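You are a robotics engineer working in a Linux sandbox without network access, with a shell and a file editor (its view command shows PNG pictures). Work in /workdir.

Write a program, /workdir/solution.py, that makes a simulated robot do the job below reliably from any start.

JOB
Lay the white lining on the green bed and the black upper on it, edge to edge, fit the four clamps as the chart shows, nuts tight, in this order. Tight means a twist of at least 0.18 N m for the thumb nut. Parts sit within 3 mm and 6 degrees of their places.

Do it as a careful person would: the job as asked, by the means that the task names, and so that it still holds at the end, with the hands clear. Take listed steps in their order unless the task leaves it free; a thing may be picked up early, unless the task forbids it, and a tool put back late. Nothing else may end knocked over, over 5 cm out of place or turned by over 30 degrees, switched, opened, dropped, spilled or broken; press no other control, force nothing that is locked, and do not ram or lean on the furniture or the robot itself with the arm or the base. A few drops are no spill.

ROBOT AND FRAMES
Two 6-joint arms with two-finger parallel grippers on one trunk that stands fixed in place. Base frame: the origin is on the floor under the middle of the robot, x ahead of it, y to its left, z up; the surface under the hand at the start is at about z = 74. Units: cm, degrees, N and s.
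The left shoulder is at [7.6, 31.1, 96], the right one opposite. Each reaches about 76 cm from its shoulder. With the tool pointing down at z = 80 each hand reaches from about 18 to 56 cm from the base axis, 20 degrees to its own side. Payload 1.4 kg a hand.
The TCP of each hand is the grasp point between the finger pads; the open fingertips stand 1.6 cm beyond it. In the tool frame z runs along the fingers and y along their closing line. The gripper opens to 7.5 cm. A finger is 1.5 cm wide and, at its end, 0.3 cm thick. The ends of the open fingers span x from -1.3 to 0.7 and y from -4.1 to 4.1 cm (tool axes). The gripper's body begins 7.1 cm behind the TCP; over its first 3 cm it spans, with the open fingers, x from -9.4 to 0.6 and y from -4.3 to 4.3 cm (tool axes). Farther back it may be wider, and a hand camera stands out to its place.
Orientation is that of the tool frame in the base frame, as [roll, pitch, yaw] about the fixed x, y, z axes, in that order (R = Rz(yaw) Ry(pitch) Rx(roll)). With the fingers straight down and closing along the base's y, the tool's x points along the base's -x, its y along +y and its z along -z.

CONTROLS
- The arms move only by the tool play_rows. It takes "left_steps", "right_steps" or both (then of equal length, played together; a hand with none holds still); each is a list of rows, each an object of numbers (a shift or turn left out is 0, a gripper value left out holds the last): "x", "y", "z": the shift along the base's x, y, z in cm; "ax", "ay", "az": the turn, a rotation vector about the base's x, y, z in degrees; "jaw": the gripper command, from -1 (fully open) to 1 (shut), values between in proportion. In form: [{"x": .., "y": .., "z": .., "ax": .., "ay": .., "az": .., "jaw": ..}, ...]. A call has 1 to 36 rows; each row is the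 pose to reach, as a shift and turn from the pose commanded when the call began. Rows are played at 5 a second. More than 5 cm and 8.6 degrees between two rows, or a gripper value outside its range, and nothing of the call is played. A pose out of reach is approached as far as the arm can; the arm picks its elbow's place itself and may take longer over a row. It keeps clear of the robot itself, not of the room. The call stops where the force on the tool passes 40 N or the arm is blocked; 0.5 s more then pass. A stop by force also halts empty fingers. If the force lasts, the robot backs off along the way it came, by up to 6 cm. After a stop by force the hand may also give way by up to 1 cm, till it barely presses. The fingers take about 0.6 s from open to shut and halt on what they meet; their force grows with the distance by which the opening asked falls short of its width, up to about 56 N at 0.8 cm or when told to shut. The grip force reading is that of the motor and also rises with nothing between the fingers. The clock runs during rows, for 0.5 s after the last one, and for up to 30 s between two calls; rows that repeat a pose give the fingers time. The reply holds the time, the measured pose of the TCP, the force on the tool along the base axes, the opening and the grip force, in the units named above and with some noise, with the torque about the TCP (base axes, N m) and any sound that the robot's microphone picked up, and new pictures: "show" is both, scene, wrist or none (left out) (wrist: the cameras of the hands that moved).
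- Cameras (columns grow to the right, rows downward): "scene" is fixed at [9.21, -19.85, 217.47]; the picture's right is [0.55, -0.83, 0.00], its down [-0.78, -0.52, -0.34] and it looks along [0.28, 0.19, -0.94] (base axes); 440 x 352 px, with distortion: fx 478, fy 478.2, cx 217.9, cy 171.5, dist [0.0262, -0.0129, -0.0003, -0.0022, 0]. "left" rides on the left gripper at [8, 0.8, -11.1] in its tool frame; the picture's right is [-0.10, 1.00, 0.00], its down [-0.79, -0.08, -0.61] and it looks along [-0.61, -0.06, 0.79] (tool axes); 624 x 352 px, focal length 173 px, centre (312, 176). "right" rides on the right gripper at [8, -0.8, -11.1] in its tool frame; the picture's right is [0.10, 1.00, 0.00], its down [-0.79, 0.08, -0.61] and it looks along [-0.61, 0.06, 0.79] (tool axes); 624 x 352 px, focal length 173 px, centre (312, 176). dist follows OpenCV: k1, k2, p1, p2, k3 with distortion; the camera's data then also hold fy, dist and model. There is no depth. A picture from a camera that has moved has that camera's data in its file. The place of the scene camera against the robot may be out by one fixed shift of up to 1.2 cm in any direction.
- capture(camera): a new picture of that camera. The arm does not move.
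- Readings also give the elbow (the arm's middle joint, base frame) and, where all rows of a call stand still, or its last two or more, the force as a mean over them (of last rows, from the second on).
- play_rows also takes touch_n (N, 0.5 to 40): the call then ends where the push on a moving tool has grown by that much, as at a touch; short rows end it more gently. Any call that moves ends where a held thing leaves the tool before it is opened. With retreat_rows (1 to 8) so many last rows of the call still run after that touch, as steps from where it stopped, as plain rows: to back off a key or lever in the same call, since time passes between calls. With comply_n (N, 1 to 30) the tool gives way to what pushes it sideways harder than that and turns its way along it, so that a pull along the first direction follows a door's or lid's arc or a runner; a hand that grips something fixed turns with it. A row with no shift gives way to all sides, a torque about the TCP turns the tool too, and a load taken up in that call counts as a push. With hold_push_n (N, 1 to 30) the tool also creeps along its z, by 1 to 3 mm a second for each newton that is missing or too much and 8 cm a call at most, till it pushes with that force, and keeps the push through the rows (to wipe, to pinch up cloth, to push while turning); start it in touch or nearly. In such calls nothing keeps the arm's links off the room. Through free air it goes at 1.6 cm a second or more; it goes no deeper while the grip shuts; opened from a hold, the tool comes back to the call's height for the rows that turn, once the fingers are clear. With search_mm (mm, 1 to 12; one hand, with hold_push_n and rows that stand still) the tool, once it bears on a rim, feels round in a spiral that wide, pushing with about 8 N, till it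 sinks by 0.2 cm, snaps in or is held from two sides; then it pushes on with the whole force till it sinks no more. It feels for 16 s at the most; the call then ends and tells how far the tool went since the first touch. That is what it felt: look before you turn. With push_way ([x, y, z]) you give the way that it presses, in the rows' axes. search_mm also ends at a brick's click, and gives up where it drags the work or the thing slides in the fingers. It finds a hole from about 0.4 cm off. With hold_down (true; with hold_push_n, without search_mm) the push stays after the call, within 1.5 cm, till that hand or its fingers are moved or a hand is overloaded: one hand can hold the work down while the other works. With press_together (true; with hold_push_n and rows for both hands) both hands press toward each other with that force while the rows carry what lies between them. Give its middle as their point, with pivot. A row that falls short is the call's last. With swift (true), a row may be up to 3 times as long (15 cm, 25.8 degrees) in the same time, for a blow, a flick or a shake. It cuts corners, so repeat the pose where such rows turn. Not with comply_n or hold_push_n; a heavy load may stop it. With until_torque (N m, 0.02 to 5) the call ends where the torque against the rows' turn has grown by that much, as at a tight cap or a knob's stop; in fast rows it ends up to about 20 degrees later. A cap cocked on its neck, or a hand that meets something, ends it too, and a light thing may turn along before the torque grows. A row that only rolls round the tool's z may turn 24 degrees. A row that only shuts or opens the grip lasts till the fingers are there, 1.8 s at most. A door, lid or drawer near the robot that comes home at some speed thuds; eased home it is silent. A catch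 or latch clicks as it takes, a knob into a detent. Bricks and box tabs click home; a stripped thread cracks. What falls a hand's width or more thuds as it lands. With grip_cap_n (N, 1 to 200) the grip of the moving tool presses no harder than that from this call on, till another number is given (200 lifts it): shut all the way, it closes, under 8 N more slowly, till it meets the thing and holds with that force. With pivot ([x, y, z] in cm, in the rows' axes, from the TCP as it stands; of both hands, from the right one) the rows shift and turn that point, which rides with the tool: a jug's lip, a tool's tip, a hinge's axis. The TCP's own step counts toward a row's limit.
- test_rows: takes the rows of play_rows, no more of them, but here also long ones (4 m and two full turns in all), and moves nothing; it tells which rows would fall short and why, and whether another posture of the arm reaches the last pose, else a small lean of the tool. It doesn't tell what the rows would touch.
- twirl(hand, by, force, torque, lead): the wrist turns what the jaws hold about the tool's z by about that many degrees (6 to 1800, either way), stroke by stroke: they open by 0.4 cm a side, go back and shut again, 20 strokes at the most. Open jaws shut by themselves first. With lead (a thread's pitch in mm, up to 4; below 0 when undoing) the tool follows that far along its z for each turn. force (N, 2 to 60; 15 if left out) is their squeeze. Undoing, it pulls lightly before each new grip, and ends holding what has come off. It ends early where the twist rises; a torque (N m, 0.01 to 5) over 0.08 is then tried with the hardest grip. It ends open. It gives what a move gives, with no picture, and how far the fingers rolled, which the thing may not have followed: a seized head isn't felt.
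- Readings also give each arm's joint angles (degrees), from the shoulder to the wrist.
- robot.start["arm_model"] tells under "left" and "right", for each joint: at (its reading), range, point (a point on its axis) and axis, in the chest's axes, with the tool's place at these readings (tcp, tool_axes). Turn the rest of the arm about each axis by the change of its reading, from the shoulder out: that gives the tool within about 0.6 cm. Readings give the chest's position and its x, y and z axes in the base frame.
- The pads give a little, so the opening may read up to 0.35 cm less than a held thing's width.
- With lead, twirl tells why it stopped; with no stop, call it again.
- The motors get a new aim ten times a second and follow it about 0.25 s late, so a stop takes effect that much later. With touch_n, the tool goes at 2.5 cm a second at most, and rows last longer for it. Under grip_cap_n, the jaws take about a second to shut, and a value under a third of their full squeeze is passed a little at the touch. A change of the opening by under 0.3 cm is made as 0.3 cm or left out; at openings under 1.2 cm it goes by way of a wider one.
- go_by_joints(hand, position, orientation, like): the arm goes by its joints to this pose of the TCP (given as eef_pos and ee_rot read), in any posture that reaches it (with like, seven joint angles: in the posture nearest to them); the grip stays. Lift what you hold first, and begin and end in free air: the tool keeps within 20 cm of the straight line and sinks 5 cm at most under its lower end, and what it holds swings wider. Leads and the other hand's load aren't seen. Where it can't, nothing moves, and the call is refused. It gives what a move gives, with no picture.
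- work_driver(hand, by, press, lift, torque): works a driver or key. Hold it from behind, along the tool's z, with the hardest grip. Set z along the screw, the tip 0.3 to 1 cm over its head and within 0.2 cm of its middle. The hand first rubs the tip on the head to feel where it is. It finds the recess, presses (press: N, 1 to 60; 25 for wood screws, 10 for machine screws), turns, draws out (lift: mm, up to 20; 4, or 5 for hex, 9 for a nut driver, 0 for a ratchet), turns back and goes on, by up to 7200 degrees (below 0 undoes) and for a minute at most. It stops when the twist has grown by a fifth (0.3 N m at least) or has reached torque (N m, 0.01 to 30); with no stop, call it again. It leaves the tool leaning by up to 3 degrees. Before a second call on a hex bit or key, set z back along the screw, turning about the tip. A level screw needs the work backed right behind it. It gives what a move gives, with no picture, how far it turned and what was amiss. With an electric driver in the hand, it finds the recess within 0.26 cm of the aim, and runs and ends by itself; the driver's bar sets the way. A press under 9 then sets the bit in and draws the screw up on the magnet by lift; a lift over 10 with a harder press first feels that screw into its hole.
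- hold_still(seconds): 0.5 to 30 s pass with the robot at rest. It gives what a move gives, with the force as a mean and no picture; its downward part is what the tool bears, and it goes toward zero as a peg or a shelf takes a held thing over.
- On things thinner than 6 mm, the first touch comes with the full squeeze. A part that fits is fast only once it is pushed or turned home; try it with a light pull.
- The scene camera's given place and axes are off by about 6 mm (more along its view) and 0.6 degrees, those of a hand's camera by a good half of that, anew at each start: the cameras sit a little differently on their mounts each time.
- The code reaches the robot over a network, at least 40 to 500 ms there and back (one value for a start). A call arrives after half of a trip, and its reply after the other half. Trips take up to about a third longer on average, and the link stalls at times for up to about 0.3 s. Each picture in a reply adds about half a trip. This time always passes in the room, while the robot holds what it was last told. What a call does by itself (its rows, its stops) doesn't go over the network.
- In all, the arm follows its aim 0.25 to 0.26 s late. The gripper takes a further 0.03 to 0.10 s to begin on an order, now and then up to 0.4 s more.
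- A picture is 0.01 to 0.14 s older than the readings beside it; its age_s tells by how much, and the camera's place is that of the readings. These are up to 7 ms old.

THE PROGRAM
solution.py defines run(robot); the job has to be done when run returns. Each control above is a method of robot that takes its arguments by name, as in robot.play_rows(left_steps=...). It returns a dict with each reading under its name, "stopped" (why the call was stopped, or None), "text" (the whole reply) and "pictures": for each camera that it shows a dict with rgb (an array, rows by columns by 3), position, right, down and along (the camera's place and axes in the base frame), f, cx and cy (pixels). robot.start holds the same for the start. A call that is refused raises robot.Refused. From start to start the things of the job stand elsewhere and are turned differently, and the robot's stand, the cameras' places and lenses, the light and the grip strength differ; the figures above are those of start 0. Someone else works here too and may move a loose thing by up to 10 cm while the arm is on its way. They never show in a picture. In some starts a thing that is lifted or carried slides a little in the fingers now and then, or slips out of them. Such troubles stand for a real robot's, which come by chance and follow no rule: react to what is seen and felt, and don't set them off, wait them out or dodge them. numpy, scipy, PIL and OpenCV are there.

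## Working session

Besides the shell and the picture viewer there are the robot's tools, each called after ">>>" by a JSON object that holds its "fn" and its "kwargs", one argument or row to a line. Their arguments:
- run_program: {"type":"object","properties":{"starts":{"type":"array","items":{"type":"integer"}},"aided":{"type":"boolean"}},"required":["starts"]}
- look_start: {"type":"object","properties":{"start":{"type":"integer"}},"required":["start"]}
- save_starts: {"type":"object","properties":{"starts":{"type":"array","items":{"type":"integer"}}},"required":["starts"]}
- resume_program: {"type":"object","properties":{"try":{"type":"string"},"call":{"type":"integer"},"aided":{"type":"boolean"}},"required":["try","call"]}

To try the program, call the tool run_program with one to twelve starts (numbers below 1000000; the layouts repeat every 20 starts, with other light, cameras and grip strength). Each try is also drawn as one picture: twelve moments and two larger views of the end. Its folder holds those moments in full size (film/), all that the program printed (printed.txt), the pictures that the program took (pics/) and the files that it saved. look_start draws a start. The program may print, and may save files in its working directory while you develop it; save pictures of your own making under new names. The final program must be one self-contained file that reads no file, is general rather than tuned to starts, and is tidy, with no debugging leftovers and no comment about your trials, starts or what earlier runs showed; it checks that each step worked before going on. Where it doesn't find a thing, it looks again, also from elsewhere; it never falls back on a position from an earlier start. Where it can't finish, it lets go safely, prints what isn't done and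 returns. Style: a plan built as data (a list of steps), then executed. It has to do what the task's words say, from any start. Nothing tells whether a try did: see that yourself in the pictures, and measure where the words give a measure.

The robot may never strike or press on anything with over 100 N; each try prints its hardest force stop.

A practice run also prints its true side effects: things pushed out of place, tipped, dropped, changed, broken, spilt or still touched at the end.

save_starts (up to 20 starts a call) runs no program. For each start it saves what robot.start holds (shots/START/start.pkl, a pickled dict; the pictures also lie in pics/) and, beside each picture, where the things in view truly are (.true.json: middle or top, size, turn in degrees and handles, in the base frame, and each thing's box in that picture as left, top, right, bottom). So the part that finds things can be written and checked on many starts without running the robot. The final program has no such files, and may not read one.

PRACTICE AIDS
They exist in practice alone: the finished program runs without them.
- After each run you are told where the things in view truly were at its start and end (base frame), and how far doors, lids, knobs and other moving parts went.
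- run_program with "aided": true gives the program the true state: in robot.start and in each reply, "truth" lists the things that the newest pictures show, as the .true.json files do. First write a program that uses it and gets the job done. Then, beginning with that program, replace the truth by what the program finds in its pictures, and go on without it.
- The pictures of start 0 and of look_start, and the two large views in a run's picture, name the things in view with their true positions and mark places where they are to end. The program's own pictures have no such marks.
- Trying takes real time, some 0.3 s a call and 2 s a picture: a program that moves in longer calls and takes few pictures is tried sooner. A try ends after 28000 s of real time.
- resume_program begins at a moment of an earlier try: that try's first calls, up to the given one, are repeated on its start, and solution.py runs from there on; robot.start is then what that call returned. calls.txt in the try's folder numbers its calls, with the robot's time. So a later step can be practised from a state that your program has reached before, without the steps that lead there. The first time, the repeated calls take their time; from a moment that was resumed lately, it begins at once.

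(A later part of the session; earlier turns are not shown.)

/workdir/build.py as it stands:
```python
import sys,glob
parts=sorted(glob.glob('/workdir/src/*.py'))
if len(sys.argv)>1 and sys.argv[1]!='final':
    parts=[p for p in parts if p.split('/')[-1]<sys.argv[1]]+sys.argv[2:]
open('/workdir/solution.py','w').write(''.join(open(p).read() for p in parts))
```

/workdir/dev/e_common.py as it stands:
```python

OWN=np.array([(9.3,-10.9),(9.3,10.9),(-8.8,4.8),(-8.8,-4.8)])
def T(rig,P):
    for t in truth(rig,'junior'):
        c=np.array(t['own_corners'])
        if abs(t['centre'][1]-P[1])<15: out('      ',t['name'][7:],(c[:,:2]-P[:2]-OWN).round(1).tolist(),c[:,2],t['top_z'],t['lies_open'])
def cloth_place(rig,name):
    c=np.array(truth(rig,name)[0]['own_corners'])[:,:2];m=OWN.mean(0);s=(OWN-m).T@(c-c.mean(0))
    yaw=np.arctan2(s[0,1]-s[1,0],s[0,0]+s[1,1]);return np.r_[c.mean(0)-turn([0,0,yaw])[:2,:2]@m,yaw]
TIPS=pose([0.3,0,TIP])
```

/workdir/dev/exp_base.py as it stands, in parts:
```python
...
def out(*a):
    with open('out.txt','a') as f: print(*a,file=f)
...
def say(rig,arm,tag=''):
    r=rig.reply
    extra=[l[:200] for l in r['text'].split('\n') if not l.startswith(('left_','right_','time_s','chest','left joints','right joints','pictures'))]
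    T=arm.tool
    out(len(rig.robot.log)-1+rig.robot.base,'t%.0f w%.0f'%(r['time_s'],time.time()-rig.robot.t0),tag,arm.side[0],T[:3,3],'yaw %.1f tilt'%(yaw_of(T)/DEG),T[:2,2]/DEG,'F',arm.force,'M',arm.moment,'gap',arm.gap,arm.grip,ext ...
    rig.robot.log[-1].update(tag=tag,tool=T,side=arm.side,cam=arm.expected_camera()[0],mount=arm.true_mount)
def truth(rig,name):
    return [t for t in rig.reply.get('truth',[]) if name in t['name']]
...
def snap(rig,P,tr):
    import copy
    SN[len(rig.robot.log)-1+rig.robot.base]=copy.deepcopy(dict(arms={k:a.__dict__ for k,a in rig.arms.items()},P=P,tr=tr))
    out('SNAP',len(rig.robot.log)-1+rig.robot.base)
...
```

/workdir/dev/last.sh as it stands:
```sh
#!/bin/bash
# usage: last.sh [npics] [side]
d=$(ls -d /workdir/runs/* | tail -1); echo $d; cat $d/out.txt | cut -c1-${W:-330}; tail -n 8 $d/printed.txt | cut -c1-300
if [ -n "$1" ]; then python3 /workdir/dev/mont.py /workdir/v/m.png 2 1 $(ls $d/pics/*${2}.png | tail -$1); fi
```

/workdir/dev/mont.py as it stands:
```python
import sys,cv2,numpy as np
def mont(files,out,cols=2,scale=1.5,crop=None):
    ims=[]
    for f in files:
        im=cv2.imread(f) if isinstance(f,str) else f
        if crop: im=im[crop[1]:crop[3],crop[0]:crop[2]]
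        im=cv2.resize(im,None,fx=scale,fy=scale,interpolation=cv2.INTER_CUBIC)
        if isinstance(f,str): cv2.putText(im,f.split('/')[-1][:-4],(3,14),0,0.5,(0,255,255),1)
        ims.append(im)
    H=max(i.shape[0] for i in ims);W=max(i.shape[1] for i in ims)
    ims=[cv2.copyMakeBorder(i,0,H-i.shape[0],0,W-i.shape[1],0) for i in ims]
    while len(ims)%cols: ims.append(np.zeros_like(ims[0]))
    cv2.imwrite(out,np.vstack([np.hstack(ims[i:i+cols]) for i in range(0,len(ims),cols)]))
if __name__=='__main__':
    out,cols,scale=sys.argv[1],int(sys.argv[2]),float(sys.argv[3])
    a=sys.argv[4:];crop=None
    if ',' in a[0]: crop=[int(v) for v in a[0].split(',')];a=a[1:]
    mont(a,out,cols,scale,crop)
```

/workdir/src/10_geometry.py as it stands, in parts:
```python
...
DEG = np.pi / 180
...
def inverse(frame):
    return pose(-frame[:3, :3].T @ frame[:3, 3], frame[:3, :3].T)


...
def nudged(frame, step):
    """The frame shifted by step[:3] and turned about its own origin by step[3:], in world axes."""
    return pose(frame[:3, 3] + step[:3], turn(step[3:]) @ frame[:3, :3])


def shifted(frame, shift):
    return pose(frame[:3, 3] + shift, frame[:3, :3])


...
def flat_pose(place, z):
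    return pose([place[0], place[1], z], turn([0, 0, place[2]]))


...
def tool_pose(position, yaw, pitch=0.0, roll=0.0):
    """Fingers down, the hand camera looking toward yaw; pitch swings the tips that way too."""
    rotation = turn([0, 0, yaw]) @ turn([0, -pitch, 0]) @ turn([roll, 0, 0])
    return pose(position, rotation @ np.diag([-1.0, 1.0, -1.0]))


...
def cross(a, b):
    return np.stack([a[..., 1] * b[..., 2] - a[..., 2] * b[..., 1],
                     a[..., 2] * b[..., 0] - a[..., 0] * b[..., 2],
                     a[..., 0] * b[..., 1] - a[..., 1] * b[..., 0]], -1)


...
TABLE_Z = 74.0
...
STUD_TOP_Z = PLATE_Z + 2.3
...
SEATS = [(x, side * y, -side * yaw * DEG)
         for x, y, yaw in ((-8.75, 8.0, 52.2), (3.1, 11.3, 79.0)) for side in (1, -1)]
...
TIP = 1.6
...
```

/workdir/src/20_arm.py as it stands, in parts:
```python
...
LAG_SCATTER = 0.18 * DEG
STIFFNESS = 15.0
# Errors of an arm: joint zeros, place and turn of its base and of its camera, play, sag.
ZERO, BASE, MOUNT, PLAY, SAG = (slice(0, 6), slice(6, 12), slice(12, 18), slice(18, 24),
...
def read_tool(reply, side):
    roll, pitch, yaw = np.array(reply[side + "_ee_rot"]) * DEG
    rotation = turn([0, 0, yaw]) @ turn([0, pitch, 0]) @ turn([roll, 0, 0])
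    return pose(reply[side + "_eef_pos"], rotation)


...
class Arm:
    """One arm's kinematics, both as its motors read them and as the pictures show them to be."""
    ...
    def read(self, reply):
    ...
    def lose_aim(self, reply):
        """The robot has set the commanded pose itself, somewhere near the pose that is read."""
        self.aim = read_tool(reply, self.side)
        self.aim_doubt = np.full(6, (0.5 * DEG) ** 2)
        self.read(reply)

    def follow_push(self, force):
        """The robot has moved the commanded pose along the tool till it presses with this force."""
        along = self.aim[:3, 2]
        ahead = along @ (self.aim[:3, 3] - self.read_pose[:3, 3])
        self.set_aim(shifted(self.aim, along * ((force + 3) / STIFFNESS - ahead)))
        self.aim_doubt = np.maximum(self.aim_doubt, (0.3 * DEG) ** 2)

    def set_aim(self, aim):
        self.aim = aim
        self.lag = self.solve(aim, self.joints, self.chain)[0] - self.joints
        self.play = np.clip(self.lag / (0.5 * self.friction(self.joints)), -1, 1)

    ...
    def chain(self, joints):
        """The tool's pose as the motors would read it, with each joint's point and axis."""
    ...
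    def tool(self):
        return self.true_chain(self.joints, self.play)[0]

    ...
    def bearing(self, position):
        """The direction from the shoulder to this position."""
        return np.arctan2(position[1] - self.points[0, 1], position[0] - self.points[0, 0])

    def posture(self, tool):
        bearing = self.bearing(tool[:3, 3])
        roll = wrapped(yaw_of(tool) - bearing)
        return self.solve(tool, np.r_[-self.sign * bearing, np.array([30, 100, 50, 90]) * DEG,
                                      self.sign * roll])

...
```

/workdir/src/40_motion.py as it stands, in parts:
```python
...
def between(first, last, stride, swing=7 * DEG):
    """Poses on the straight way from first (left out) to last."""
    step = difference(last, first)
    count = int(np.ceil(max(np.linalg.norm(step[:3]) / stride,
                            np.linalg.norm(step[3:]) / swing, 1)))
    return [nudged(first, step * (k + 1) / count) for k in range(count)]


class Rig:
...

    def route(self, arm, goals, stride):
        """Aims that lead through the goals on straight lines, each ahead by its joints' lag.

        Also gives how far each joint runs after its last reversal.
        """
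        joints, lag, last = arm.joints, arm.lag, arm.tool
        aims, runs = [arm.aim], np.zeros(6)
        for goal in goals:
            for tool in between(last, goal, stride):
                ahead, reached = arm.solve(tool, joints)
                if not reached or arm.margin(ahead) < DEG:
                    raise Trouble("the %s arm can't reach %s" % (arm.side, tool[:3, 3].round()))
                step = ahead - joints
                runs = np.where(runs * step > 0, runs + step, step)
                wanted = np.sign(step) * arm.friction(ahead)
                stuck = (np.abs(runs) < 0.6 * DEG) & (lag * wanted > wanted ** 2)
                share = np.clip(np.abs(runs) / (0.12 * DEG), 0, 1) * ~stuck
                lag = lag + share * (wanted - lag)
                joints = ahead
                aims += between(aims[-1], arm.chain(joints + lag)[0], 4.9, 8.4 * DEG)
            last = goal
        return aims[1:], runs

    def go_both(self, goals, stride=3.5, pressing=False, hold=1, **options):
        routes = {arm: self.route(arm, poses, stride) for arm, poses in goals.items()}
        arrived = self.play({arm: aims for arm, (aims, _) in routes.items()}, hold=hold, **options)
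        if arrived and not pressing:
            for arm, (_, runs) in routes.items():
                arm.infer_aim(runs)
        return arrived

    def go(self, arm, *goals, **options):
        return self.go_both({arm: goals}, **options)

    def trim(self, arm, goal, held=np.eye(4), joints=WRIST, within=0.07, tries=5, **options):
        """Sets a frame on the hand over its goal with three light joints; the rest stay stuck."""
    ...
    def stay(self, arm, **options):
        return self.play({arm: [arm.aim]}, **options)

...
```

View /workdir/v/m.png

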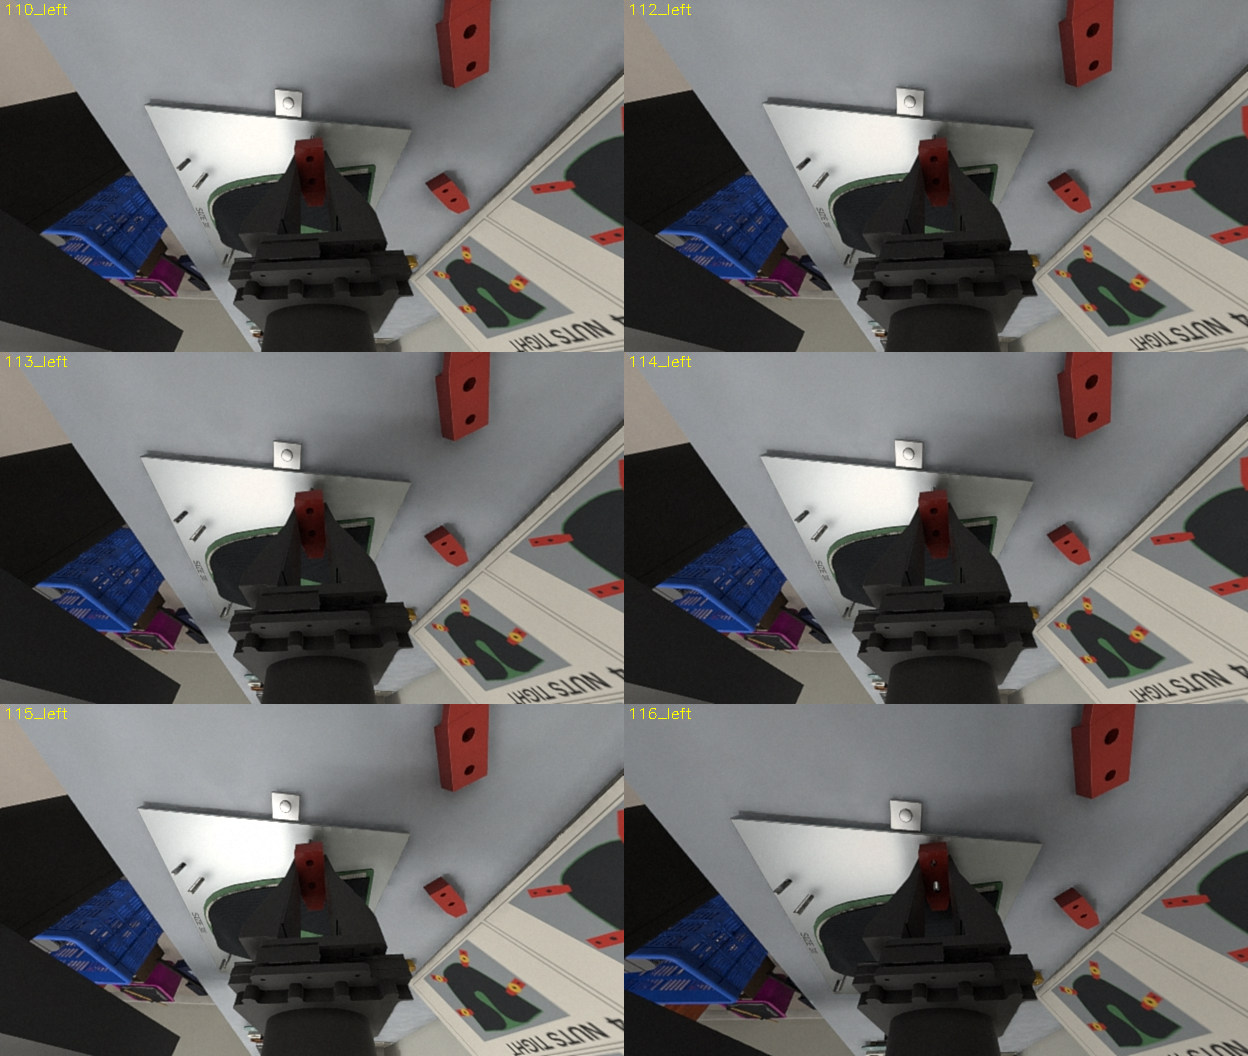

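```bash
cd /workdir; cat > dev/e9.py <<'EOF'

def near(rig,n,p): return min(truth(rig,n),key=lambda t:np.linalg.norm(np.array(t['centre'][:2])-p[:2]))
def brief(t): return {k:v for k,v in t.items() if k not in('box','size','name')}
def experiment(robot,rig,L,R,P,tr):
    a=L
    a.lose_aim(rig.reply)
    rig.stay(a,gap=3.5,hold=1);say(rig,a,'open')
    rig.go(a,shifted(a.tool,[0,0,3]),stride=1.5,show='wrist');say(rig,a,'up');out(brief(near(rig,'clamp',a.tool[:3,3])))
    rig.go(a,tool_pose([38,36,88],0),gap=7.5)
    a=R
    rig.go(a,tool_pose([48,-35,84],0),show='wrist');t=near(rig,'nut',np.array([52.1,-35.3]));out(brief(t))
    G=tool_pose([*t['centre'][:2],TABLE_Z+TIP+0.4],0)
    rig.go(a,shifted(G,[0,0,3]),hold=1,gap=4.5,show='wrist');say(rig,a,'over')
    rig.go(a,G,stride=1,hold=1,show='wrist');say(rig,a,'down')
    rig.stay(a,gap=0,hold=1,show='wrist');say(rig,a,'shut');out(brief(near(rig,'nut',a.tool[:3,3])))
    rig.go(a,shifted(a.tool,[-2,0,5]),tool_pose([36,-20,84],30*DEG),show='wrist');say(rig,a,'lifted')
    t=near(rig,'nut',a.tool[:3,3]);out(brief(t));H=inverse(a.tool)@flat_pose([*t['centre'][:2],30*DEG],t['centre'][2]-0.7);out(H)
    seat=flat_pose(P,0)@flat_pose([*SEATS[1][:2],30*DEG],0);out('seat',seat[:2,3])
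    goal=lambda z:shifted(seat,[0,0,z])@inverse(H)
    rig.go(a,goal(STUD_TOP_Z+3),goal(STUD_TOP_Z+0.7),hold=1,show='wrist');say(rig,a,'hover');out(brief(near(rig,'nut',a.tool[:3,3])),(a.tool@H)[:3,3]);snap(rig,P,tr)
    ok=rig.trim(a,seat,H,show='wrist');say(rig,a,'trim %s'%ok);out(brief(near(rig,'nut',a.tool[:3,3])),(a.tool@H)[:3,3]);snap(rig,P,tr)
    rig.stay(a,hold=8,hold_push_n=5,show='wrist');say(rig,a,'push');out(brief(near(rig,'nut',a.tool[:3,3])),(a.tool@H)[:3,3]);snap(rig,P,tr)
    for k in range(2):
        r=robot.twirl(hand=a.side,by=720,force=15,torque=0.25,lead=1.0);rig.read(r,[a]);say(rig,a,'twirl');out(r['text'][:300])
        rig.stay(a,show='wrist');out(brief(near(rig,'nut',a.tool[:3,3])));snap(rig,P,tr)
EOF
python3 build.py 50 dev/exp_base.py dev/e_common.py dev/e9.py; echo "019_start0 83" > dev/resume.txt
```

```text
(no output)
```

>>> {"fn": "resume_program", "kwargs": {
  "try": "019_start0",
  "call": 83,
  "aided": true
}}

```text
start 0: the program ran to its end; ended at 339 s after 19 calls; force stops 0; side effects: pallet nut3 is still touched; junior upper is still touched; picture: runs/020_start0/film.png
truly, at the start (base frame, cm): junior lining middle [40.2, 31.0, 74.1], its own corners [[48.5, 20.1, 74.1], [48.5, 41.9, 74.1], [30.4, 35.8, 74.1], [30.4, 26.2, 74.1]], 100% lying open; junior upper middle [40.2, -32.0, 74.2], its own corners [[48.5, -42.9, 74.2], [48.5, -21.1, 74.2], [30.4, -27.2, 74.2], [30.4, -36.8, 74.2]], 100% lying open; finger clamp middle [55.5, 37.9, 74.8], turned -83.0 degrees; finger clamp middle [68.3, 33.4, 74.8], turned -142.0 degrees; finger clamp middle [62.4, 7.2, 74.8], turned 144.0 degrees; finger clamp middle [54.7, 21.6, 74.8], turned -54.0 degrees; thumb nut middle [55.5, -23.7, 74.7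], turned -59.0 degrees; thumb nut middle [59.7, -44.7, 74.7], turned -146.0 degrees; thumb nut middle [64.9, -9.4, 74.7], turned -104.0 degrees; thumb nut middle [52.1, -35.3, 74.7], turned 144.0 degrees
truly, at the end (base frame, cm): junior lining middle [40.1, -1.6, 75.2], its own corners [[48.4, -12.0, 75.2], [48.1, 9.5, 75.2], [30.3, 2.7, 74.9], [30.8, -6.5, 74.9]], 100% lying open; junior upper middle [41.4, -1.2, 75.5], its own corners [[50.1, -11.6, 75.4], [49.2, 10.0, 75.4], [31.6, 3.0, 75.5], [31.8, -6.4, 75.4]], 100% lying open; finger clamp middle [45.8, 11.0, 75.6], turned 102.0 degrees; finger clamp middle [68.3, 33.4, 74.8], turned -142.0 degrees; finger clamp middle [62.4, 7.2, 74.8], turned 144.0 degrees; finger clamp middle [54.7, 21.6, 74.8], turned -54.0 degrees; thumb nut middle [55.5, -23.7, 74.7], turned -59.0 degrees; thumb nut middle [59.7, -44.7, 74.7], turned -146.0 degrees; thumb nut middle [64.9, -9.4, 74.7], turned -104.0 degrees; thumb nut middle [33.9, -8.5, 77.7], turned 90.0 degrees
```

```bash
cd /workdir; W=480 dev/last.sh 6 right
```

```text
/workdir/runs/020_start0
84 t201 w3 open l [46.03 12.32 76.55] yaw -78.6 tilt [3.73 1.87] F [ 0.11  0.68 11.04] M [ 0.05  0.17 -0.04] gap 3.5 0.1 
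85 t202 w6 up l [45.59 12.37 76.68] yaw -79.2 tilt [2.71 1.78] F [ 5.3 -3.6 -1.9] M [ 0.03 -0.2   0.01] gap 3.53 0.3 
{'centre': [45.8, 11.0, 75.6], 'yaw': 102.0, 'tilt': 0, 'foot_top_z': [74.8, 76.4]}
{'centre': [52.1, -35.3, 74.7], 'yaw': 144.0, 'tilt': 0, 'foot_top_z': [74.0, 75.4]}
88 t208 w14 over r [ 52.02 -35.38  78.89] yaw -0.1 tilt [0.37 0.02] F [-9.1  0.5  0.4] M [ 0.   -0.07  0.02] gap 4.51 0.0 
89 t209 w17 down r [ 51.61 -35.34  75.77] yaw -0.1 tilt [-0.74  0.13] F [-9.6  0.   2.8] M [ 0.08 -0.07 -0.06] gap 4.51 0.3 
90 t211 w19 shut r [ 51.76 -35.44  75.76] yaw -0.1 tilt [-0.56 -0.27] F [-3.2  -0.42  2.07] M [ 0.08  0.05 -0.01] gap 2.4 56.2 
{'centre': [52.2, -35.2, 74.7], 'yaw': 144.0, 'tilt': 0, 'foot_top_z': [74.0, 75.4]}
91 t213 w25 lifted r [ 35.68 -19.9   83.86] yaw 30.0 tilt [-0.87  0.27] F [4.3 0.5 0.2] M [-0.01  0.08  0.06] gap 2.4 56.1 
{'centre': [36.0, -19.7, 83.0], 'yaw': 174.0, 'tilt': 1, 'foot_top_z': [82.2, 83.7]}
[[-1.   -0.    0.01 -0.4 ]
 [-0.    1.    0.01 -0.01]
 [-0.01  0.01 -1.    1.56]
 [ 0.    0.    0.    1.  ]]
seat [33.95 -8.48]
92 t215 w29 hover r [33.53 -8.61 79.23] yaw 29.9 tilt [-1.01  0.52] F [-0.3  0.9  2.3] M [-0.06  0.07  0.01] gap 2.4 55.2 
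{'centre': [33.9, -8.5, 78.0], 'yaw': 174.0, 'tilt': 1, 'foot_top_z': [77.3, 78.8]} [33.85 -8.41 77.67]
SNAP 92
97 t219 w40 trim False r [33.57 -8.74 78.91] yaw 29.7 tilt [-0.89  0.28] F [-1.5 -0.3  0.9] M [0.01 0.02 0.03] gap 2.4 55.7 
{'centre': [33.9, -8.5, 77.7], 'yaw': 174.0, 'tilt': 0, 'foot_top_z': [77.0, 78.4]} [33.89 -8.54 77.34]
SNAP 97
98 t221 w45 push r [33.53 -8.69 78.83] yaw 29.7 tilt [-0.9   0.27] F [-2.43 -1.88  5.91] M [ 0.04 -0.05 -0.02] gap 2.4 55.8 
{'centre': [33.9, -8.5, 77.7], 'yaw': 174.0, 'tilt': 0, 'foot_top_z': [77.0, 78.4]} [33.86 -8.5  77.26]
SNAP 98
99 t295 w259 twirl r [32.56 -8.63 77.15] yaw -84.6 tilt [-5.55  0.96] F [-4.12 -2.07  8.15] M [ 0.06 -0.31 -0.07] gap 7.44 0.1 ['fingers rolled: 93.0', 'strokes: 5']
time_s: 294.6
left_eef_pos: [37.78, 35.8, 87.34]
left_ee_rot: [-175.4, 1.2, 177.7]
left_contact_force: [1.7, 0.0, -2.5]
left_mean force: [1.29, -0.23, -0.96]
left_moment: [0.07, -0.05, -0.01]
left_finger_gap: 7.49
left_grip_force: 0.1
left_joint angles: [-11.0, 24.2, 0.0, 99.7, 56.0, 85.3, -13.3]
le
{'centre': [33.9, -8.5, 77.7], 'yaw': 87.0, 'tilt': 0, 'foot_top_z': [77.0, 78.4]}
SNAP 100
101 t338 w475 twirl r [33.95 -8.03 77.1 ] yaw -85.2 tilt [-1.39  1.76] F [ 0.9  2.  -0.1] M [-0.13  0.07  0.04] gap 2.45 9.5 ['fingers rolled: 3.0', 'strokes: 3', 'stopped: the arm has no room for the strokes']
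time_s: 338.2
left_eef_pos: [37.78, 35.79, 87.41]
left_ee_rot: [-175.4, 1.4, 177.8]
left_contact_force: [0.4, -0.8, -0.8]
left_moment: [0.01, -0.04, 0.01]
left_finger_gap: 7.49
left_grip_force: 0.0
left_joint angles: [-11.0, 24.1, 0.0, 99.7, 56.0, 85.2, -13.3]
left_elbow: [18.49, 32.4, 120.1]
right_
{'centre': [33.9, -8.5, 77.7], 'yaw': 90.0, 'tilt': 0, 'foot_top_z': [77.0, 78.4]}
SNAP 102
```

View /workdir/v/m.png

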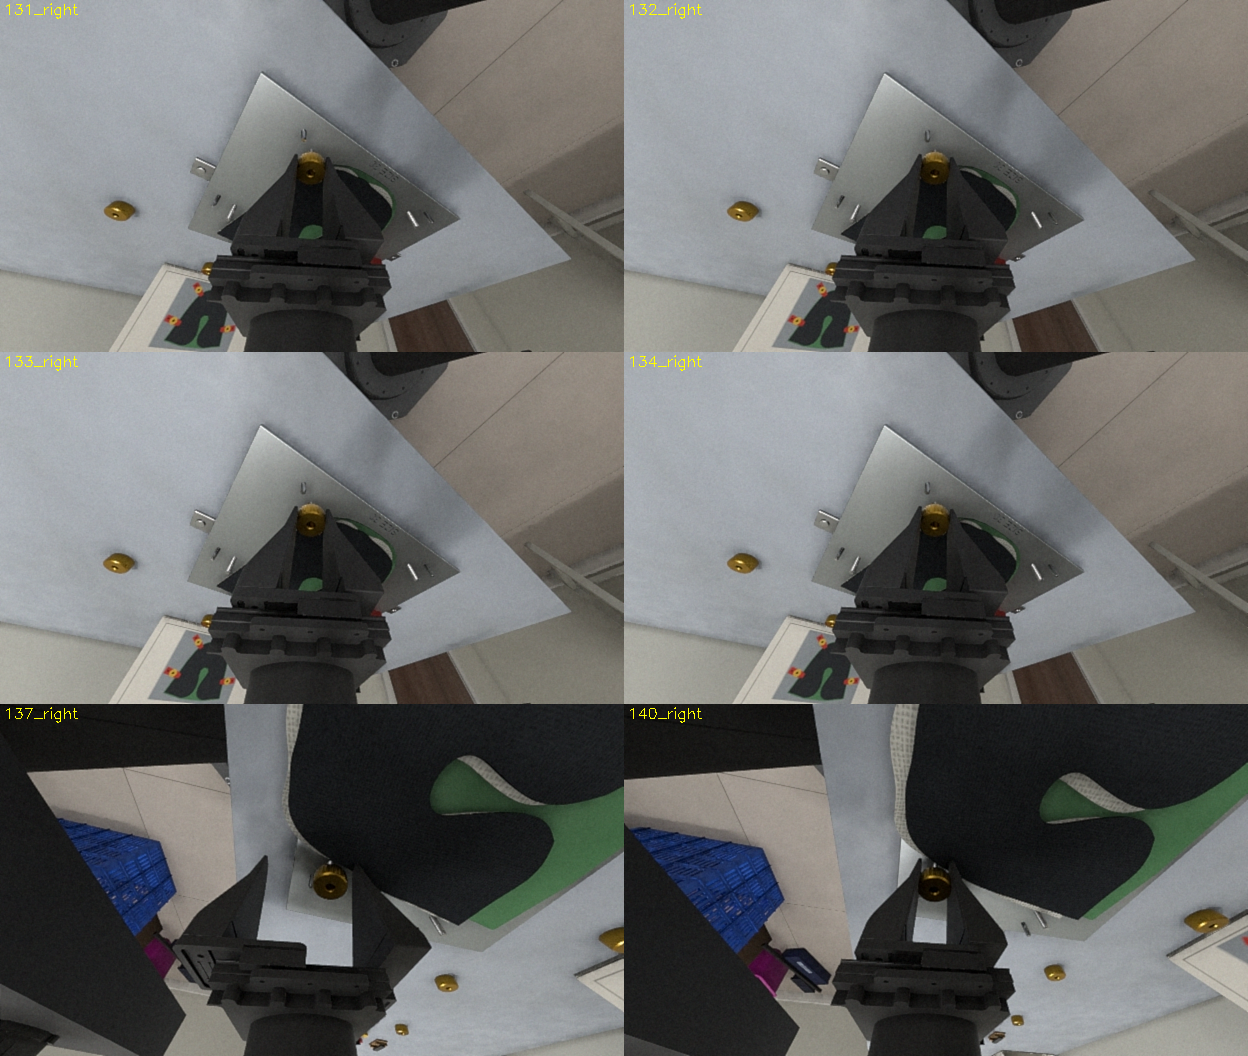

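```bash
cd /workdir; python3 - <<'EOF'
import pickle,numpy as np
np.set_printoptions(precision=2,suppress=True,linewidth=200)
def show(run,idx):
    L=pickle.load(open(f'runs/{run}/log.pkl','rb'))
    for i in idx:
        e=L[i];r=e['r'];s=e.get('side') or ('left' if 'left_steps' in e['kw'] else 'right')
        kw={k:(v if not k.endswith('steps') else (len(v),{a:round(b,2) for a,b in v[-1].items()})) for k,v in e['kw'].items()}
        print(i,e['name'],kw);print('    ',r['time_s'],r[s+'_eef_pos'],r[s+'_ee_rot'],r[s+'_joint angles'],r[s+'_contact_force'],r['stopped'],[l for l in r['text'].split('\n') if not l.startswith(('left_','right_','time_s','chest'))])
show('019_start0',[-3,-2,-1]);show('020_start0',[1,2,3,14,15,16,17,18])
EOF
```

```text
-3 play_rows {'show': 'wrist', 'left_steps': (1, {'x': 0.39, 'y': -0.21, 'z': -0.06, 'ax': -0.5, 'ay': -0.92, 'az': -0.0})}
     179.1 [45.59, 12.1, 78.53] [-178.1, 1.7, 98.6] [28.0, 52.1, 0.0, 73.8, 54.5, 87.5, -53.4] [-3.0, 2.0, 0.8] None ["left joints allow a turn about the tool's z of: [60.0, -180.0]"]
-2 play_rows {'show': 'wrist', 'left_steps': (1, {'x': -0.33, 'y': 0.18, 'z': 0.05, 'ax': 0.42, 'ay': 0.77, 'az': -0.0})}
     179.9 [45.51, 12.14, 78.55] [-178.0, 1.6, 98.6] [28.0, 52.1, 0.0, 73.9, 54.7, 87.6, -53.4] [1.9, -0.1, -0.1] None ["left joints allow a turn about the tool's z of: [60.0, -180.0]"]
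-1 play_rows {'show': 'wrist', 'hold_push_n': 8, 'search_mm': 4, 'left_steps': (11, {'x': 0.0, 'y': 0.0, 'z': 0.0, 'ax': 0.0, 'ay': 0.0, 'az': 0.0})}
     199.4 [45.38, 12.13, 76.17] [179.7, 0.5, 99.1] [28.9, 53.3, 0.0, 77.6, 48.5, 89.8, -52.0] [-1.3, 1.5, 10.8] None ["left joints allow a turn about the tool's z of: [60.0, -180.0]", 'the left tool went since the first touch: [0.01, 0.01, 0.0]']
1 play_rows {'show': 'none', 'left_steps': (2, {'x': 0.0, 'y': 0.0, 'z': 0.0, 'ax': 0.0, 'ay': 0.0, 'az': 0.0, 'jaw': 0.07})}
     200.6 [45.99, 12.2, 76.25] [178.1, 0.3, 99.1] [28.9, 53.3, 0.0, 77.7, 47.4, 90.9, -52.0] [0.4, 0.2, 10.2] None ["left joints allow a turn about the tool's z of: [60.0, -180.0]"]
2 play_rows {'show': 'wrist', 'left_steps': (3, {'x': 1.02, 'y': -0.05, 'z': 4.11, 'ax': -0.07, 'ay': -2.61, 'az': -0.01})}
     201.8 [45.6, 12.35, 76.43] [179.0, 0.1, 98.7] [28.8, 52.9, 0.0, 77.8, 48.4, 90.5, -52.5] [5.3, -3.6, -1.9] None ["left joints allow a turn about the tool's z of: [60.0, -180.0]"]
3 play_rows {'show': 'none', 'left_steps': (13, {'x': -7.51, 'y': 23.63, 'z': 10.64, 'ax': -4.1, 'ay': 3.52, 'az': 79.21, 'jaw': -1.0})}
     205.0 [37.53, 35.73, 86.92] [-175.4, 0.5, 177.5] [-10.8, 24.7, 0.0, 100.1, 55.8, 85.4, -13.4] [0.4, 0.3, -2.9] None ["left joints allow a turn about the tool's z of: [110.0, -140.0]"]
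14 play_rows {'show': 'wrist', 'right_steps': (1, {'x': 0.09, 'y': -0.0, 'z': -0.01, 'ax': -0.05, 'ay': -0.24, 'az': -0.01})}
     218.9 [33.37, -8.18, 78.88] [179.6, 1.0, -151.1] [37.4, 37.2, 0.0, 100.4, 41.3, 89.7, 8.5] [-1.5, -0.3, 0.9] None ["right joints allow a turn about the tool's z of: [110.0, -130.0]"]
15 play_rows {'show': 'wrist', 'hold_push_n': 5, 'right_steps': (9, {'x': 0.0, 'y': 0.0, 'z': 0.0, 'ax': 0.0, 'ay': 0.0, 'az': 0.0})}
     221.3 [33.34, -8.13, 78.8] [179.6, 1.0, -151.1] [37.4, 37.3, 0.0, 100.5, 41.2, 89.7, 8.5] [-2.7, -2.3, 6.4] None ["right joints allow a turn about the tool's z of: [110.0, -130.0]"]
16 twirl {'hand': 'right', 'by': 720, 'force': 15, 'torque': 0.25, 'lead': 1.0}
     294.6 [32.52, -8.23, 77.2] [-176.1, -1.7, 94.5] [31.2, 30.1, 0.0, 118.5, 34.1, 86.8, 116.6] [-3.9, -2.1, 9.1] None ['fingers rolled: 93.0', 'strokes: 5']
17 play_rows {'show': 'wrist', 'right_steps': (1, {'x': 0.0, 'y': 0.0, 'z': 0.0, 'ax': 0.0, 'ay': 0.0, 'az': 0.0})}
     295.4 [32.52, -8.23, 77.2] [-176.1, -1.7, 94.5] [31.2, 30.1, 0.0, 118.5, 34.1, 86.8, 116.6] [-5.0, -2.0, 8.7] None ["right joints allow a turn about the tool's z of: [0.0, -240.0]"]
18 twirl {'hand': 'right', 'by': 720, 'force': 15, 'torque': 0.25, 'lead': 1.0}
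     338.2 [33.91, -7.62, 77.21] [179.7, -2.2, 94.0] [31.7, 29.8, 0.0, 119.0, 29.9, 88.2, 117.7] [0.9, 2.0, -0.1] the arm has no room for the strokes ['fingers rolled: 3.0', 'strokes: 3', 'stopped: the arm has no room for the strokes']
```

```bash
cd /workdir; cat dev/fric.py | head -50; python3 - <<'EOF'
import pickle,numpy as np
exec(open('src/10_geometry.py').read()+open('src/20_arm.py').read())
np.set_printoptions(precision=2,suppress=True,linewidth=200)
st=pickle.load(open('shots/0/start.pkl','rb'))
def tors(run,side,aim0=None):
    L=pickle.load(open(f'runs/{run}/log.pkl','rb'));a=Arm(st,side)
    aim=read_tool(L[0]['r'],side)
    for i,e in enumerate(L):
        r=e['r']
        if side+'_eef_pos' not in r: continue
        k=side+'_steps'
        if k in e['kw']:
            w=e['kw'][k][-1];aim=nudged(aim,np.array([w[c] for c in('x','y','z','ax','ay','az')])*np.r_[1,1,1,DEG,DEG,DEG])
        elif i and e['kw'].get('hand')!=side: continue
        a.aim=aim;a.read(r);T,p,ax=a.chain(a.joints);J=np.hstack([cross(ax,(T[:3,3]-p)/100),ax])
        tau=J@np.r_[a.force,a.moment]
        print(i,e.get('tag','')[:8].ljust(8),'lag',a.lag/DEG,'tau',tau,'d',(aim-T)[:3,3],'F',a.force)
tors('019_start0','left');tors('020_start0','left');tors('020_start0','right')
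EOF
```

```text
import sys,pickle,glob;sys.path.insert(0,'/workdir')
from solution import *
np.set_printoptions(precision=2,suppress=True,linewidth=200,sign=' ')
def collect(path):
    log=pickle.load(open(path,'rb'));st=log[0]['r']
    if 'arm_model' not in st: return []
    rec=[]
    for side in SIDES:
        a=Arm(st,side);aim=a.aim;run=np.zeros(6);qa=a.joints.copy()
        for l in log[1:]:
            kw,r=l['kw'],l['r'];rows=kw.get(side+'_steps')
            if l['name'] not in('play_rows','capture'): break
            if not rows: continue
            if r['stopped'] or 'out of reach' in r['text'] or 'hold_push_n' in kw: break
            q0=a.joints.copy()
            for row in rows:
                T=nudged(aim,np.array([row.get(k,0) for k in('x','y','z','ax','ay','az')])*np.r_[1,1,1,DEG,DEG,DEG])
                q=a.solve(T,qa,a.chain)[0];s=q-qa;run=np.where(np.abs(s)<1e-5,run,np.where(run*s>0,run+s,s));qa=q
            aim=T;a.aim=aim;a.read(r)
            rec.append(np.r_[a.joints,a.lag,run,side=='left'])
    return rec
if __name__=='__main__':
  for p in sorted(glob.glob('/workdir/runs/*/log.pkl')):
    try: R=np.array(collect(p))
    except Exception as e: print(p,e);continue
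    if len(R)<8: continue
    print(p,len(R));np.save('/tmp/f_%s.npy'%p.split('/')[-2],R)
  R=np.vstack([np.load(f) for f in glob.glob('/tmp/f_*.npy')])
  q=R[:,:6];up=np.sin(q[:,1]);fo=np.sin(q[:,1]+q[:,2]);ha=np.sin(q[:,1]+q[:,2]+q[:,3])
  loads=[0*up,up+0.7*fo+0.3*ha,fo+0.4*ha,ha,0*up,0*up]
  for j in range(6):
    m=np.abs(R[:,12+j])>3*DEG;s=np.sign(R[m,12+j]);L=loads[j][m];y=R[m,6+j]/DEG
    A=np.c_[s,s*L,np.ones(len(s)),L];c=np.linalg.lstsq(A,y,rcond=None)[0];print(j,m.sum(),c,'rms',(y-A@c).std().round(2),'load range',L.min().round(2),L.max().round(2))
0          lag [0. 0. 0. 0. 0. 0.] tau [ 0.07 -0.01 -0.5  -0.52 -0.03  0.01] d [0. 0. 0.] F [ 1.8  0.1 -0.7]
2          lag [ 0.09  1.42 -1.53  1.14  0.07  0.45] tau [-0.41  0.94  2.14  1.5   0.34 -0.23] d [ 0.12 -0.05 -0.28] F [-6.8  0.5 -1.1]
3 over     lag [-0.41  2.25 -2.83  1.83  0.31  0.34] tau [ 0.23  1.31  2.36  2.13  0.06 -0.44] d [-0.14  0.42 -0.7 ] F [-9.  -1.6  0.5]
4 down     lag [-0.15  2.02 -1.13  0.44  0.18  0.32] tau [-0.49 -2.75 -2.06 -0.9   0.02  0.17] d [-0.33  0.1  -1.24] F [3.  1.3 4. ]
5 shut     lag [-0.19  2.01 -1.16  0.79  0.23  0.27] tau [ 0.05 -1.5  -0.71  0.03 -0.03 -0.01] d [-0.46  0.12 -1.21] F [-0.29 -0.15  3.08]
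6 lifted   lag [ 0.15 -0.85  0.35 -0.44  0.68 -0.14] tau [-0.21 -0.57 -2.82 -2.2  -0.03  0.1 ] d [0.17 0.08 0.3 ] F [ 8.7 -2.1 -1.6]
7 hover    lag [ 0.06  0.59  1.14 -1.32  0.63 -0.42] tau [-0.3  -0.49 -0.11  0.2   0.1   0.04] d [-0.16  0.26 -0.86] F [-0.1  0.7  1.5]
8          lag [-0.03  0.51  0.44 -0.85 -0.18 -0.18] tau [-0.11  0.03  1.61  1.68  0.09  0.22] d [-0.05  0.   -0.57] F [-5.5  2.8  2.8]
9          lag [ 0.05  0.39  0.57 -0.97  0.6   0.45] tau [ 0.3  -1.12 -1.86 -1.18 -0.14 -0.11] d [-0.01  0.14 -0.5 ] F [ 4.6 -3.   0.7]
10          lag [ 0.04  0.41  0.43 -0.21  0.54  0.45] tau [-0.6  -0.83 -1.72 -1.23  0.33 -0.27] d [-0.23  0.24 -0.43] F [ 5.6 -0.9 -0.1]
11          lag [ 0.01  0.31  0.48 -0.86  0.52  0.41] tau [-0.22  0.3   1.05  0.89  0.    0.09] d [ 0.02  0.13 -0.41] F [-3.   2.   0.8]
12 trim Tru lag [ 0.    0.39  0.37 -0.08  0.5   0.4 ] tau [-0.27 -0.25 -0.55 -0.41  0.09 -0.11] d [-0.23  0.27 -0.38] F [ 1.9 -0.1 -0.1]
13 search   lag [-0.88 -0.85 -3.38  6.11 -1.77 -1.03] tau [ 0.32 -3.92 -1.61  0.62  0.21 -0.03] d [-0.1   0.28  2.  ] F [-0.96 -0.19 10.34]
0          lag [0. 0. 0. 0. 0. 0.] tau [ 0.33 -3.95 -1.65  0.58  0.18 -0.03] d [ 0. -0. -0.] F [-0.94 -0.24 10.33]
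1 open     lag [ 0.01  0.04  0.07  1.04 -1.14  0.02] tau [-0.25 -4.38 -2.    0.45  0.48 -0.07] d [-0.59 -0.06 -0.08] F [ 0.11  0.68 11.04]
2 up       lag [-0.06 -3.8  -2.48  4.26  0.46  0.3 ] tau [ 0.48 -0.63 -2.04 -1.74 -0.05 -0.2 ] d [ 0.82 -0.26  3.85] F [ 5.3 -3.6 -1.9]
3          lag [ 1.32 -0.63 -8.76  8.2   2.31  2.27] tau [-0.02  0.76  0.33 -0.31  0.1  -0.08] d [ 1.38 -0.01  4.  ] F [ 0.4  0.3 -2.9]
0          lag [0. 0. 0. 0. 0. 0.] tau [ 0.    0.23  0.92  0.62  0.08 -0.02] d [0. 0. 0.] F [-2.77 -0.02 -0.18]
4          lag [-0.1   0.42 -0.06 -0.15  0.37 -0.69] tau [-0.05  0.85  2.24  1.77  0.01  0.07] d [-0.01 -0.23 -0.28] F [-7.6  0.9  0. ]
5 over     lag [ 0.27  0.28  0.41 -0.41  0.29 -0.08] tau [-0.22  1.33  2.55  2.14  0.07 -0.  ] d [-0.11  0.14 -0.39] F [-9.1  0.5  0.4]
6 down     lag [ 0.24 -0.01  1.45 -2.08  0.53 -0.26] tau [-0.55  0.66  2.41  2.35  0.09  0.05] d [ 0.08  0.01 -0.64] F [-9.6  0.   2.8]
7 shut     lag [ 0.22 -0.19  1.84 -2.07  0.25 -0.28] tau [-0.37 -0.21  0.64  0.9   0.06 -0.01] d [-0.07  0.09 -0.64] F [-3.2  -0.42  2.07]
8 lifted   lag [ 0.01 -2.12  1.33 -1.69  0.25 -0.23] tau [-0.24 -0.49 -1.47 -0.93  0.16 -0.13] d [0.32 0.03 0.55] F [4.3 0.5 0.2]
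9 hover    lag [ 0.13 -0.33  1.39 -1.19  0.4  -0.18] tau [ 0.32 -0.72 -0.42  0.11 -0.16  0.03] d [-0.23 -0.24 -0.31] F [-0.3  0.9  2.3]
10          lag [ 0.12 -0.59  1.25 -1.13  1.12 -0.1 ] tau [-0.13  0.13  0.89  0.74  0.09 -0.07] d [ 0.01 -0.32 -0.12] F [-1.9 -2.1  1.1]
11          lag [ 0.13 -0.64  1.38 -1.79  1.23 -0.3 ] tau [-0.25 -0.34 -0.5  -0.17  0.03 -0.04] d [ 0.2  -0.23 -0.17] F [1.5 0.2 0.7]
12          lag [ 0.16 -0.64  1.34 -1.92  1.33 -0.27] tau [-0.02  0.08  0.72  0.61 -0.01 -0.04] d [ 0.26 -0.18 -0.17] F [-1.7 -1.5  1. ]
13          lag [ 0.12 -0.69  1.18 -1.8   1.31 -0.3 ] tau [ 0.01 -0.06  0.13  0.26  0.06 -0.02] d [ 0.34 -0.15 -0.08] F [-0.2 -0.2  0.8]
14 trim Fal lag [ 0.22 -0.68  1.14 -1.95  1.4  -0.31] tau [ 0.28 -0.05  0.38  0.38 -0.14 -0.01] d [ 0.38 -0.08 -0.08] F [-1.5 -0.3  0.9]
15 push     lag [ 0.14 -0.79  1.11 -1.81  1.39 -0.39] tau [-0.   -1.48  0.11  0.91 -0.04  0.  ] d [ 0.41 -0.13 -0.  ] F [-2.43 -1.88  5.91]
16 twirl    lag [   6.39    6.37  -16.9     5.27    4.42 -108.4 ] tau [ 0.28 -2.03  0.09  0.73 -0.34 -0.15] d [ 1.23 -0.03  1.6 ] F [-4.12 -2.07  8.15]
17          lag [   6.39    6.37  -16.9     5.27    4.42 -108.4 ] tau [ 0.22 -2.15  0.19  0.86 -0.35 -0.16] d [ 1.23 -0.03  1.6 ] F [-4.44 -2.53  8.84]
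18 twirl    lag [   5.97    6.71  -17.46    9.5     2.96 -109.48] tau [ 0.4  -0.18 -0.61 -0.3  -0.12  0.01] d [-0.16 -0.64  1.59] F [ 0.9  2.  -0.1]
19          lag [   5.93    6.75  -17.5     9.54    2.82 -109.53] tau [ 0.13 -0.55 -1.25 -0.66 -0.09  0.1 ] d [-0.17 -0.63  1.59] F [2.29 2.28 0.16]
```

```bash
cd /workdir
python3 - <<'EOF'
s=open('src/20_arm.py').read()
s=s.replace("STIFFNESS = 15.0\n","SHOULDER_STIFFNESS = 5000.0\n")
s=s.replace("""        ahead = along @ (self.aim[:3, 3] - self.read_pose[:3, 3])
        self.set_aim(shifted(self.aim, along * ((force + 3) / STIFFNESS - ahead)))
        self.aim_doubt = np.maximum(self.aim_doubt, (0.3 * DEG) ** 2)
""","""        ahead = along @ (self.aim[:3, 3] - self.read_pose[:3, 3])
        give = (force + 3) * self.radius(self.aim[:3, 3]) ** 2 / SHOULDER_STIFFNESS
        self.set_aim(shifted(self.aim, along * (give - ahead)))
        self.aim_doubt = np.maximum(self.aim_doubt, (1.0 * DEG) ** 2)
""")
s=s.replace("""    def posture(self, tool):""","""    def radius(self, position):
        return np.hypot(*(position[:2] - self.points[0, :2]))

    def posture(self, tool):""")
open('src/20_arm.py','w').write(s)
s=open('src/40_motion.py').read()
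s=s.replace("def route(self, arm, goals, stride):","def route(self, arm, goals, stride, swift=False):")
s=s.replace("for tool in between(last, goal, stride):","for tool in between(last, goal, stride, (22 if swift else 7) * DEG):")
s=s.replace("aims += between(aims[-1], arm.chain(joints + lag)[0], 4.9, 8.4 * DEG)","aim = arm.chain(joints + lag)[0]\n                aims += between(aims[-1], aim, 4.9, (25 if swift else 8.4) * DEG)")
s=s.replace("routes = {arm: self.route(arm, poses, stride) for arm, poses in goals.items()}","routes = {arm: self.route(arm, poses, stride, options.get(\"swift\", False))\n                  for arm, poses in goals.items()}")
open('src/40_motion.py','w').write(s)
EOF
cat > dev/e9.py <<'EOF'

def near(rig,n,p): return min(truth(rig,n),key=lambda t:np.linalg.norm(np.array(t['centre'][:2])-p[:2]))
def brief(t): return {k:v for k,v in t.items() if k not in('box','size','name')}
def pick(rig,a,xy,yaw):
    rig.go(a,tool_pose([*xy,80],yaw),gap=4.5,show='wrist');t=near(rig,'nut',np.array(xy));out(brief(t))
    G=tool_pose([*t['centre'][:2],TABLE_Z+TIP+0.35],yaw)
    rig.go(a,G,stride=1,hold=1);say(rig,a,'down');rig.trim(a,G,within=0.15,tries=2);say(rig,a,'trim')
    rig.stay(a,gap=0,hold=1);say(rig,a,'shut')
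    rig.go(a,shifted(a.tool,[0,0,6]),show='wrist');say(rig,a,'lifted')
    t=near(rig,'nut',a.tool[:3,3]);out(brief(t));H=inverse(a.tool)@flat_pose([*t['centre'][:2],yaw],t['centre'][2]-0.7);out(H[:3,3]);return H
def experiment(robot,rig,L,R,P,tr):
    a=L;a.follow_push(8)
    rig.go(a,shifted(a.tool,[0,0,0.1]),pressing=True);say(rig,a,'ease')
    rig.stay(a,gap=3.5,hold=1);say(rig,a,'open')
    rig.go(a,shifted(a.tool,[0,0,4]),stride=1.5);say(rig,a,'up')
    rig.go(a,tool_pose([38,36,88],0),gap=7.5)
    a=R;H=pick(rig,a,[52.1,-35.3],0)
    S=flat_pose([28,0,60*DEG],TABLE_Z)@inverse(H)
    rig.go(a,shifted(S,[0,0,6]),shifted(S,[0,0,1]));rig.go(a,shifted(S,[0,0,-0.1]),stride=0.5);say(rig,a,'put');rig.stay(a,gap=4.5,hold=1);rig.go(a,shifted(S,[0,0,6]),tool_pose([34,-30,88],0))
    a=L;H=pick(rig,a,[28,0],-50*DEG)
    b=a.bearing(np.array([45.8,11]));seat=flat_pose([45.8,10.98,b+105*DEG],0)
    goal=lambda z:shifted(seat,[0,0,z])@inverse(H)
    rig.go(a,goal(STUD_TOP_Z+4),goal(STUD_TOP_Z+0.7),hold=1,show='wrist');say(rig,a,'hover');t=near(rig,'nut',a.tool[:3,3]);out(brief(t),(a.tool@H)[:3,3])
    e=np.r_[np.array(t['centre'][:2])-(a.tool@H)[:2,3],0];seat=shifted(seat,-e)
    ok=rig.trim(a,seat,H);rig.stay(a,show='wrist');say(rig,a,'trim %s'%ok);out(brief(near(rig,'nut',a.tool[:3,3])),(a.tool@H)[:3,3]);tr['H']=H;tr['seat']=seat;snap(rig,P,tr)
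EOF
python3 build.py 50 dev/exp_base.py dev/e_common.py dev/e9.py; echo "019_start0 83" > dev/resume.txt
```

```text
(no output)
```

>>> {"fn": "resume_program", "kwargs": {
  "try": "019_start0",
  "call": 83,
  "aided": true
}}

```text
start 0: the program ran to its end; ended at 242 s after 27 calls; force stops 0; side effects: pallet nut3 is still touched; picture: runs/021_start0/film.png
truly, at the start (base frame, cm): junior lining middle [40.2, 31.0, 74.1], its own corners [[48.5, 20.1, 74.1], [48.5, 41.9, 74.1], [30.4, 35.8, 74.1], [30.4, 26.2, 74.1]], 100% lying open; junior upper middle [40.2, -32.0, 74.2], its own corners [[48.5, -42.9, 74.2], [48.5, -21.1, 74.2], [30.4, -27.2, 74.2], [30.4, -36.8, 74.2]], 100% lying open; finger clamp middle [55.5, 37.9, 74.8], turned -83.0 degrees; finger clamp middle [68.3, 33.4, 74.8], turned -142.0 degrees; finger clamp middle [62.4, 7.2, 74.8], turned 144.0 degrees; finger clamp middle [54.7, 21.6, 74.8], turned -54.0 degrees; thumb nut middle [55.5, -23.7, 74.7], turned -59.0 degrees; thumb nut middle [59.7, -44.7, 74.7], turned -146.0 degrees; thumb nut middle [64.9, -9.4, 74.7], turned -104.0 degrees; thumb nut middle [52.1, -35.3, 74.7], turned 144.0 degrees
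truly, at the end (base frame, cm): junior lining middle [43.4, -0.9, 75.2], its own corners [[51.6, -11.9, 75.2], [51.4, 10.3, 75.2], [33.6, 3.5, 75.2], [33.8, -5.5, 75.2]], 100% lying open; junior upper middle [43.6, -1.0, 75.5], its own corners [[51.8, -11.9, 75.5], [51.9, 10.0, 75.5], [34.0, 3.6, 75.6], [33.8, -5.6, 75.7]], 100% lying open; finger clamp middle [45.8, 11.0, 75.6], turned 102.0 degrees; finger clamp middle [68.3, 33.4, 74.8], turned -142.0 degrees; finger clamp middle [62.4, 7.2, 74.8], turned 144.0 degrees; finger clamp middle [54.7, 21.6, 74.8], turned -54.0 degrees; thumb nut middle [55.5, -23.7, 74.7], turned -59.0 degrees; thumb nut middle [59.7, -44.7, 74.7], turned -146.0 degrees; thumb nut middle [64.9, -9.4, 74.7], turned -104.0 degrees; thumb nut middle [45.8, 10.8, 78.1], turned -27.0 degrees; left insole middle [39.4, -53.6, 75.2], turned -90.0 degrees; insole rest middle [39.3, -53.7, 74.5], turned -90.0 degrees; chart middle [78.1, 4.1, 87.3], turned -90.0 degrees; side pad middle [54.5, -53.5, 74.4], turned -90.0 degrees; left midsole middle [39.4, -63.4, 74.7], turned -90.0 degrees; ball pad middle [54.5, -59.0, 74.4], turned -90.0 degrees
```

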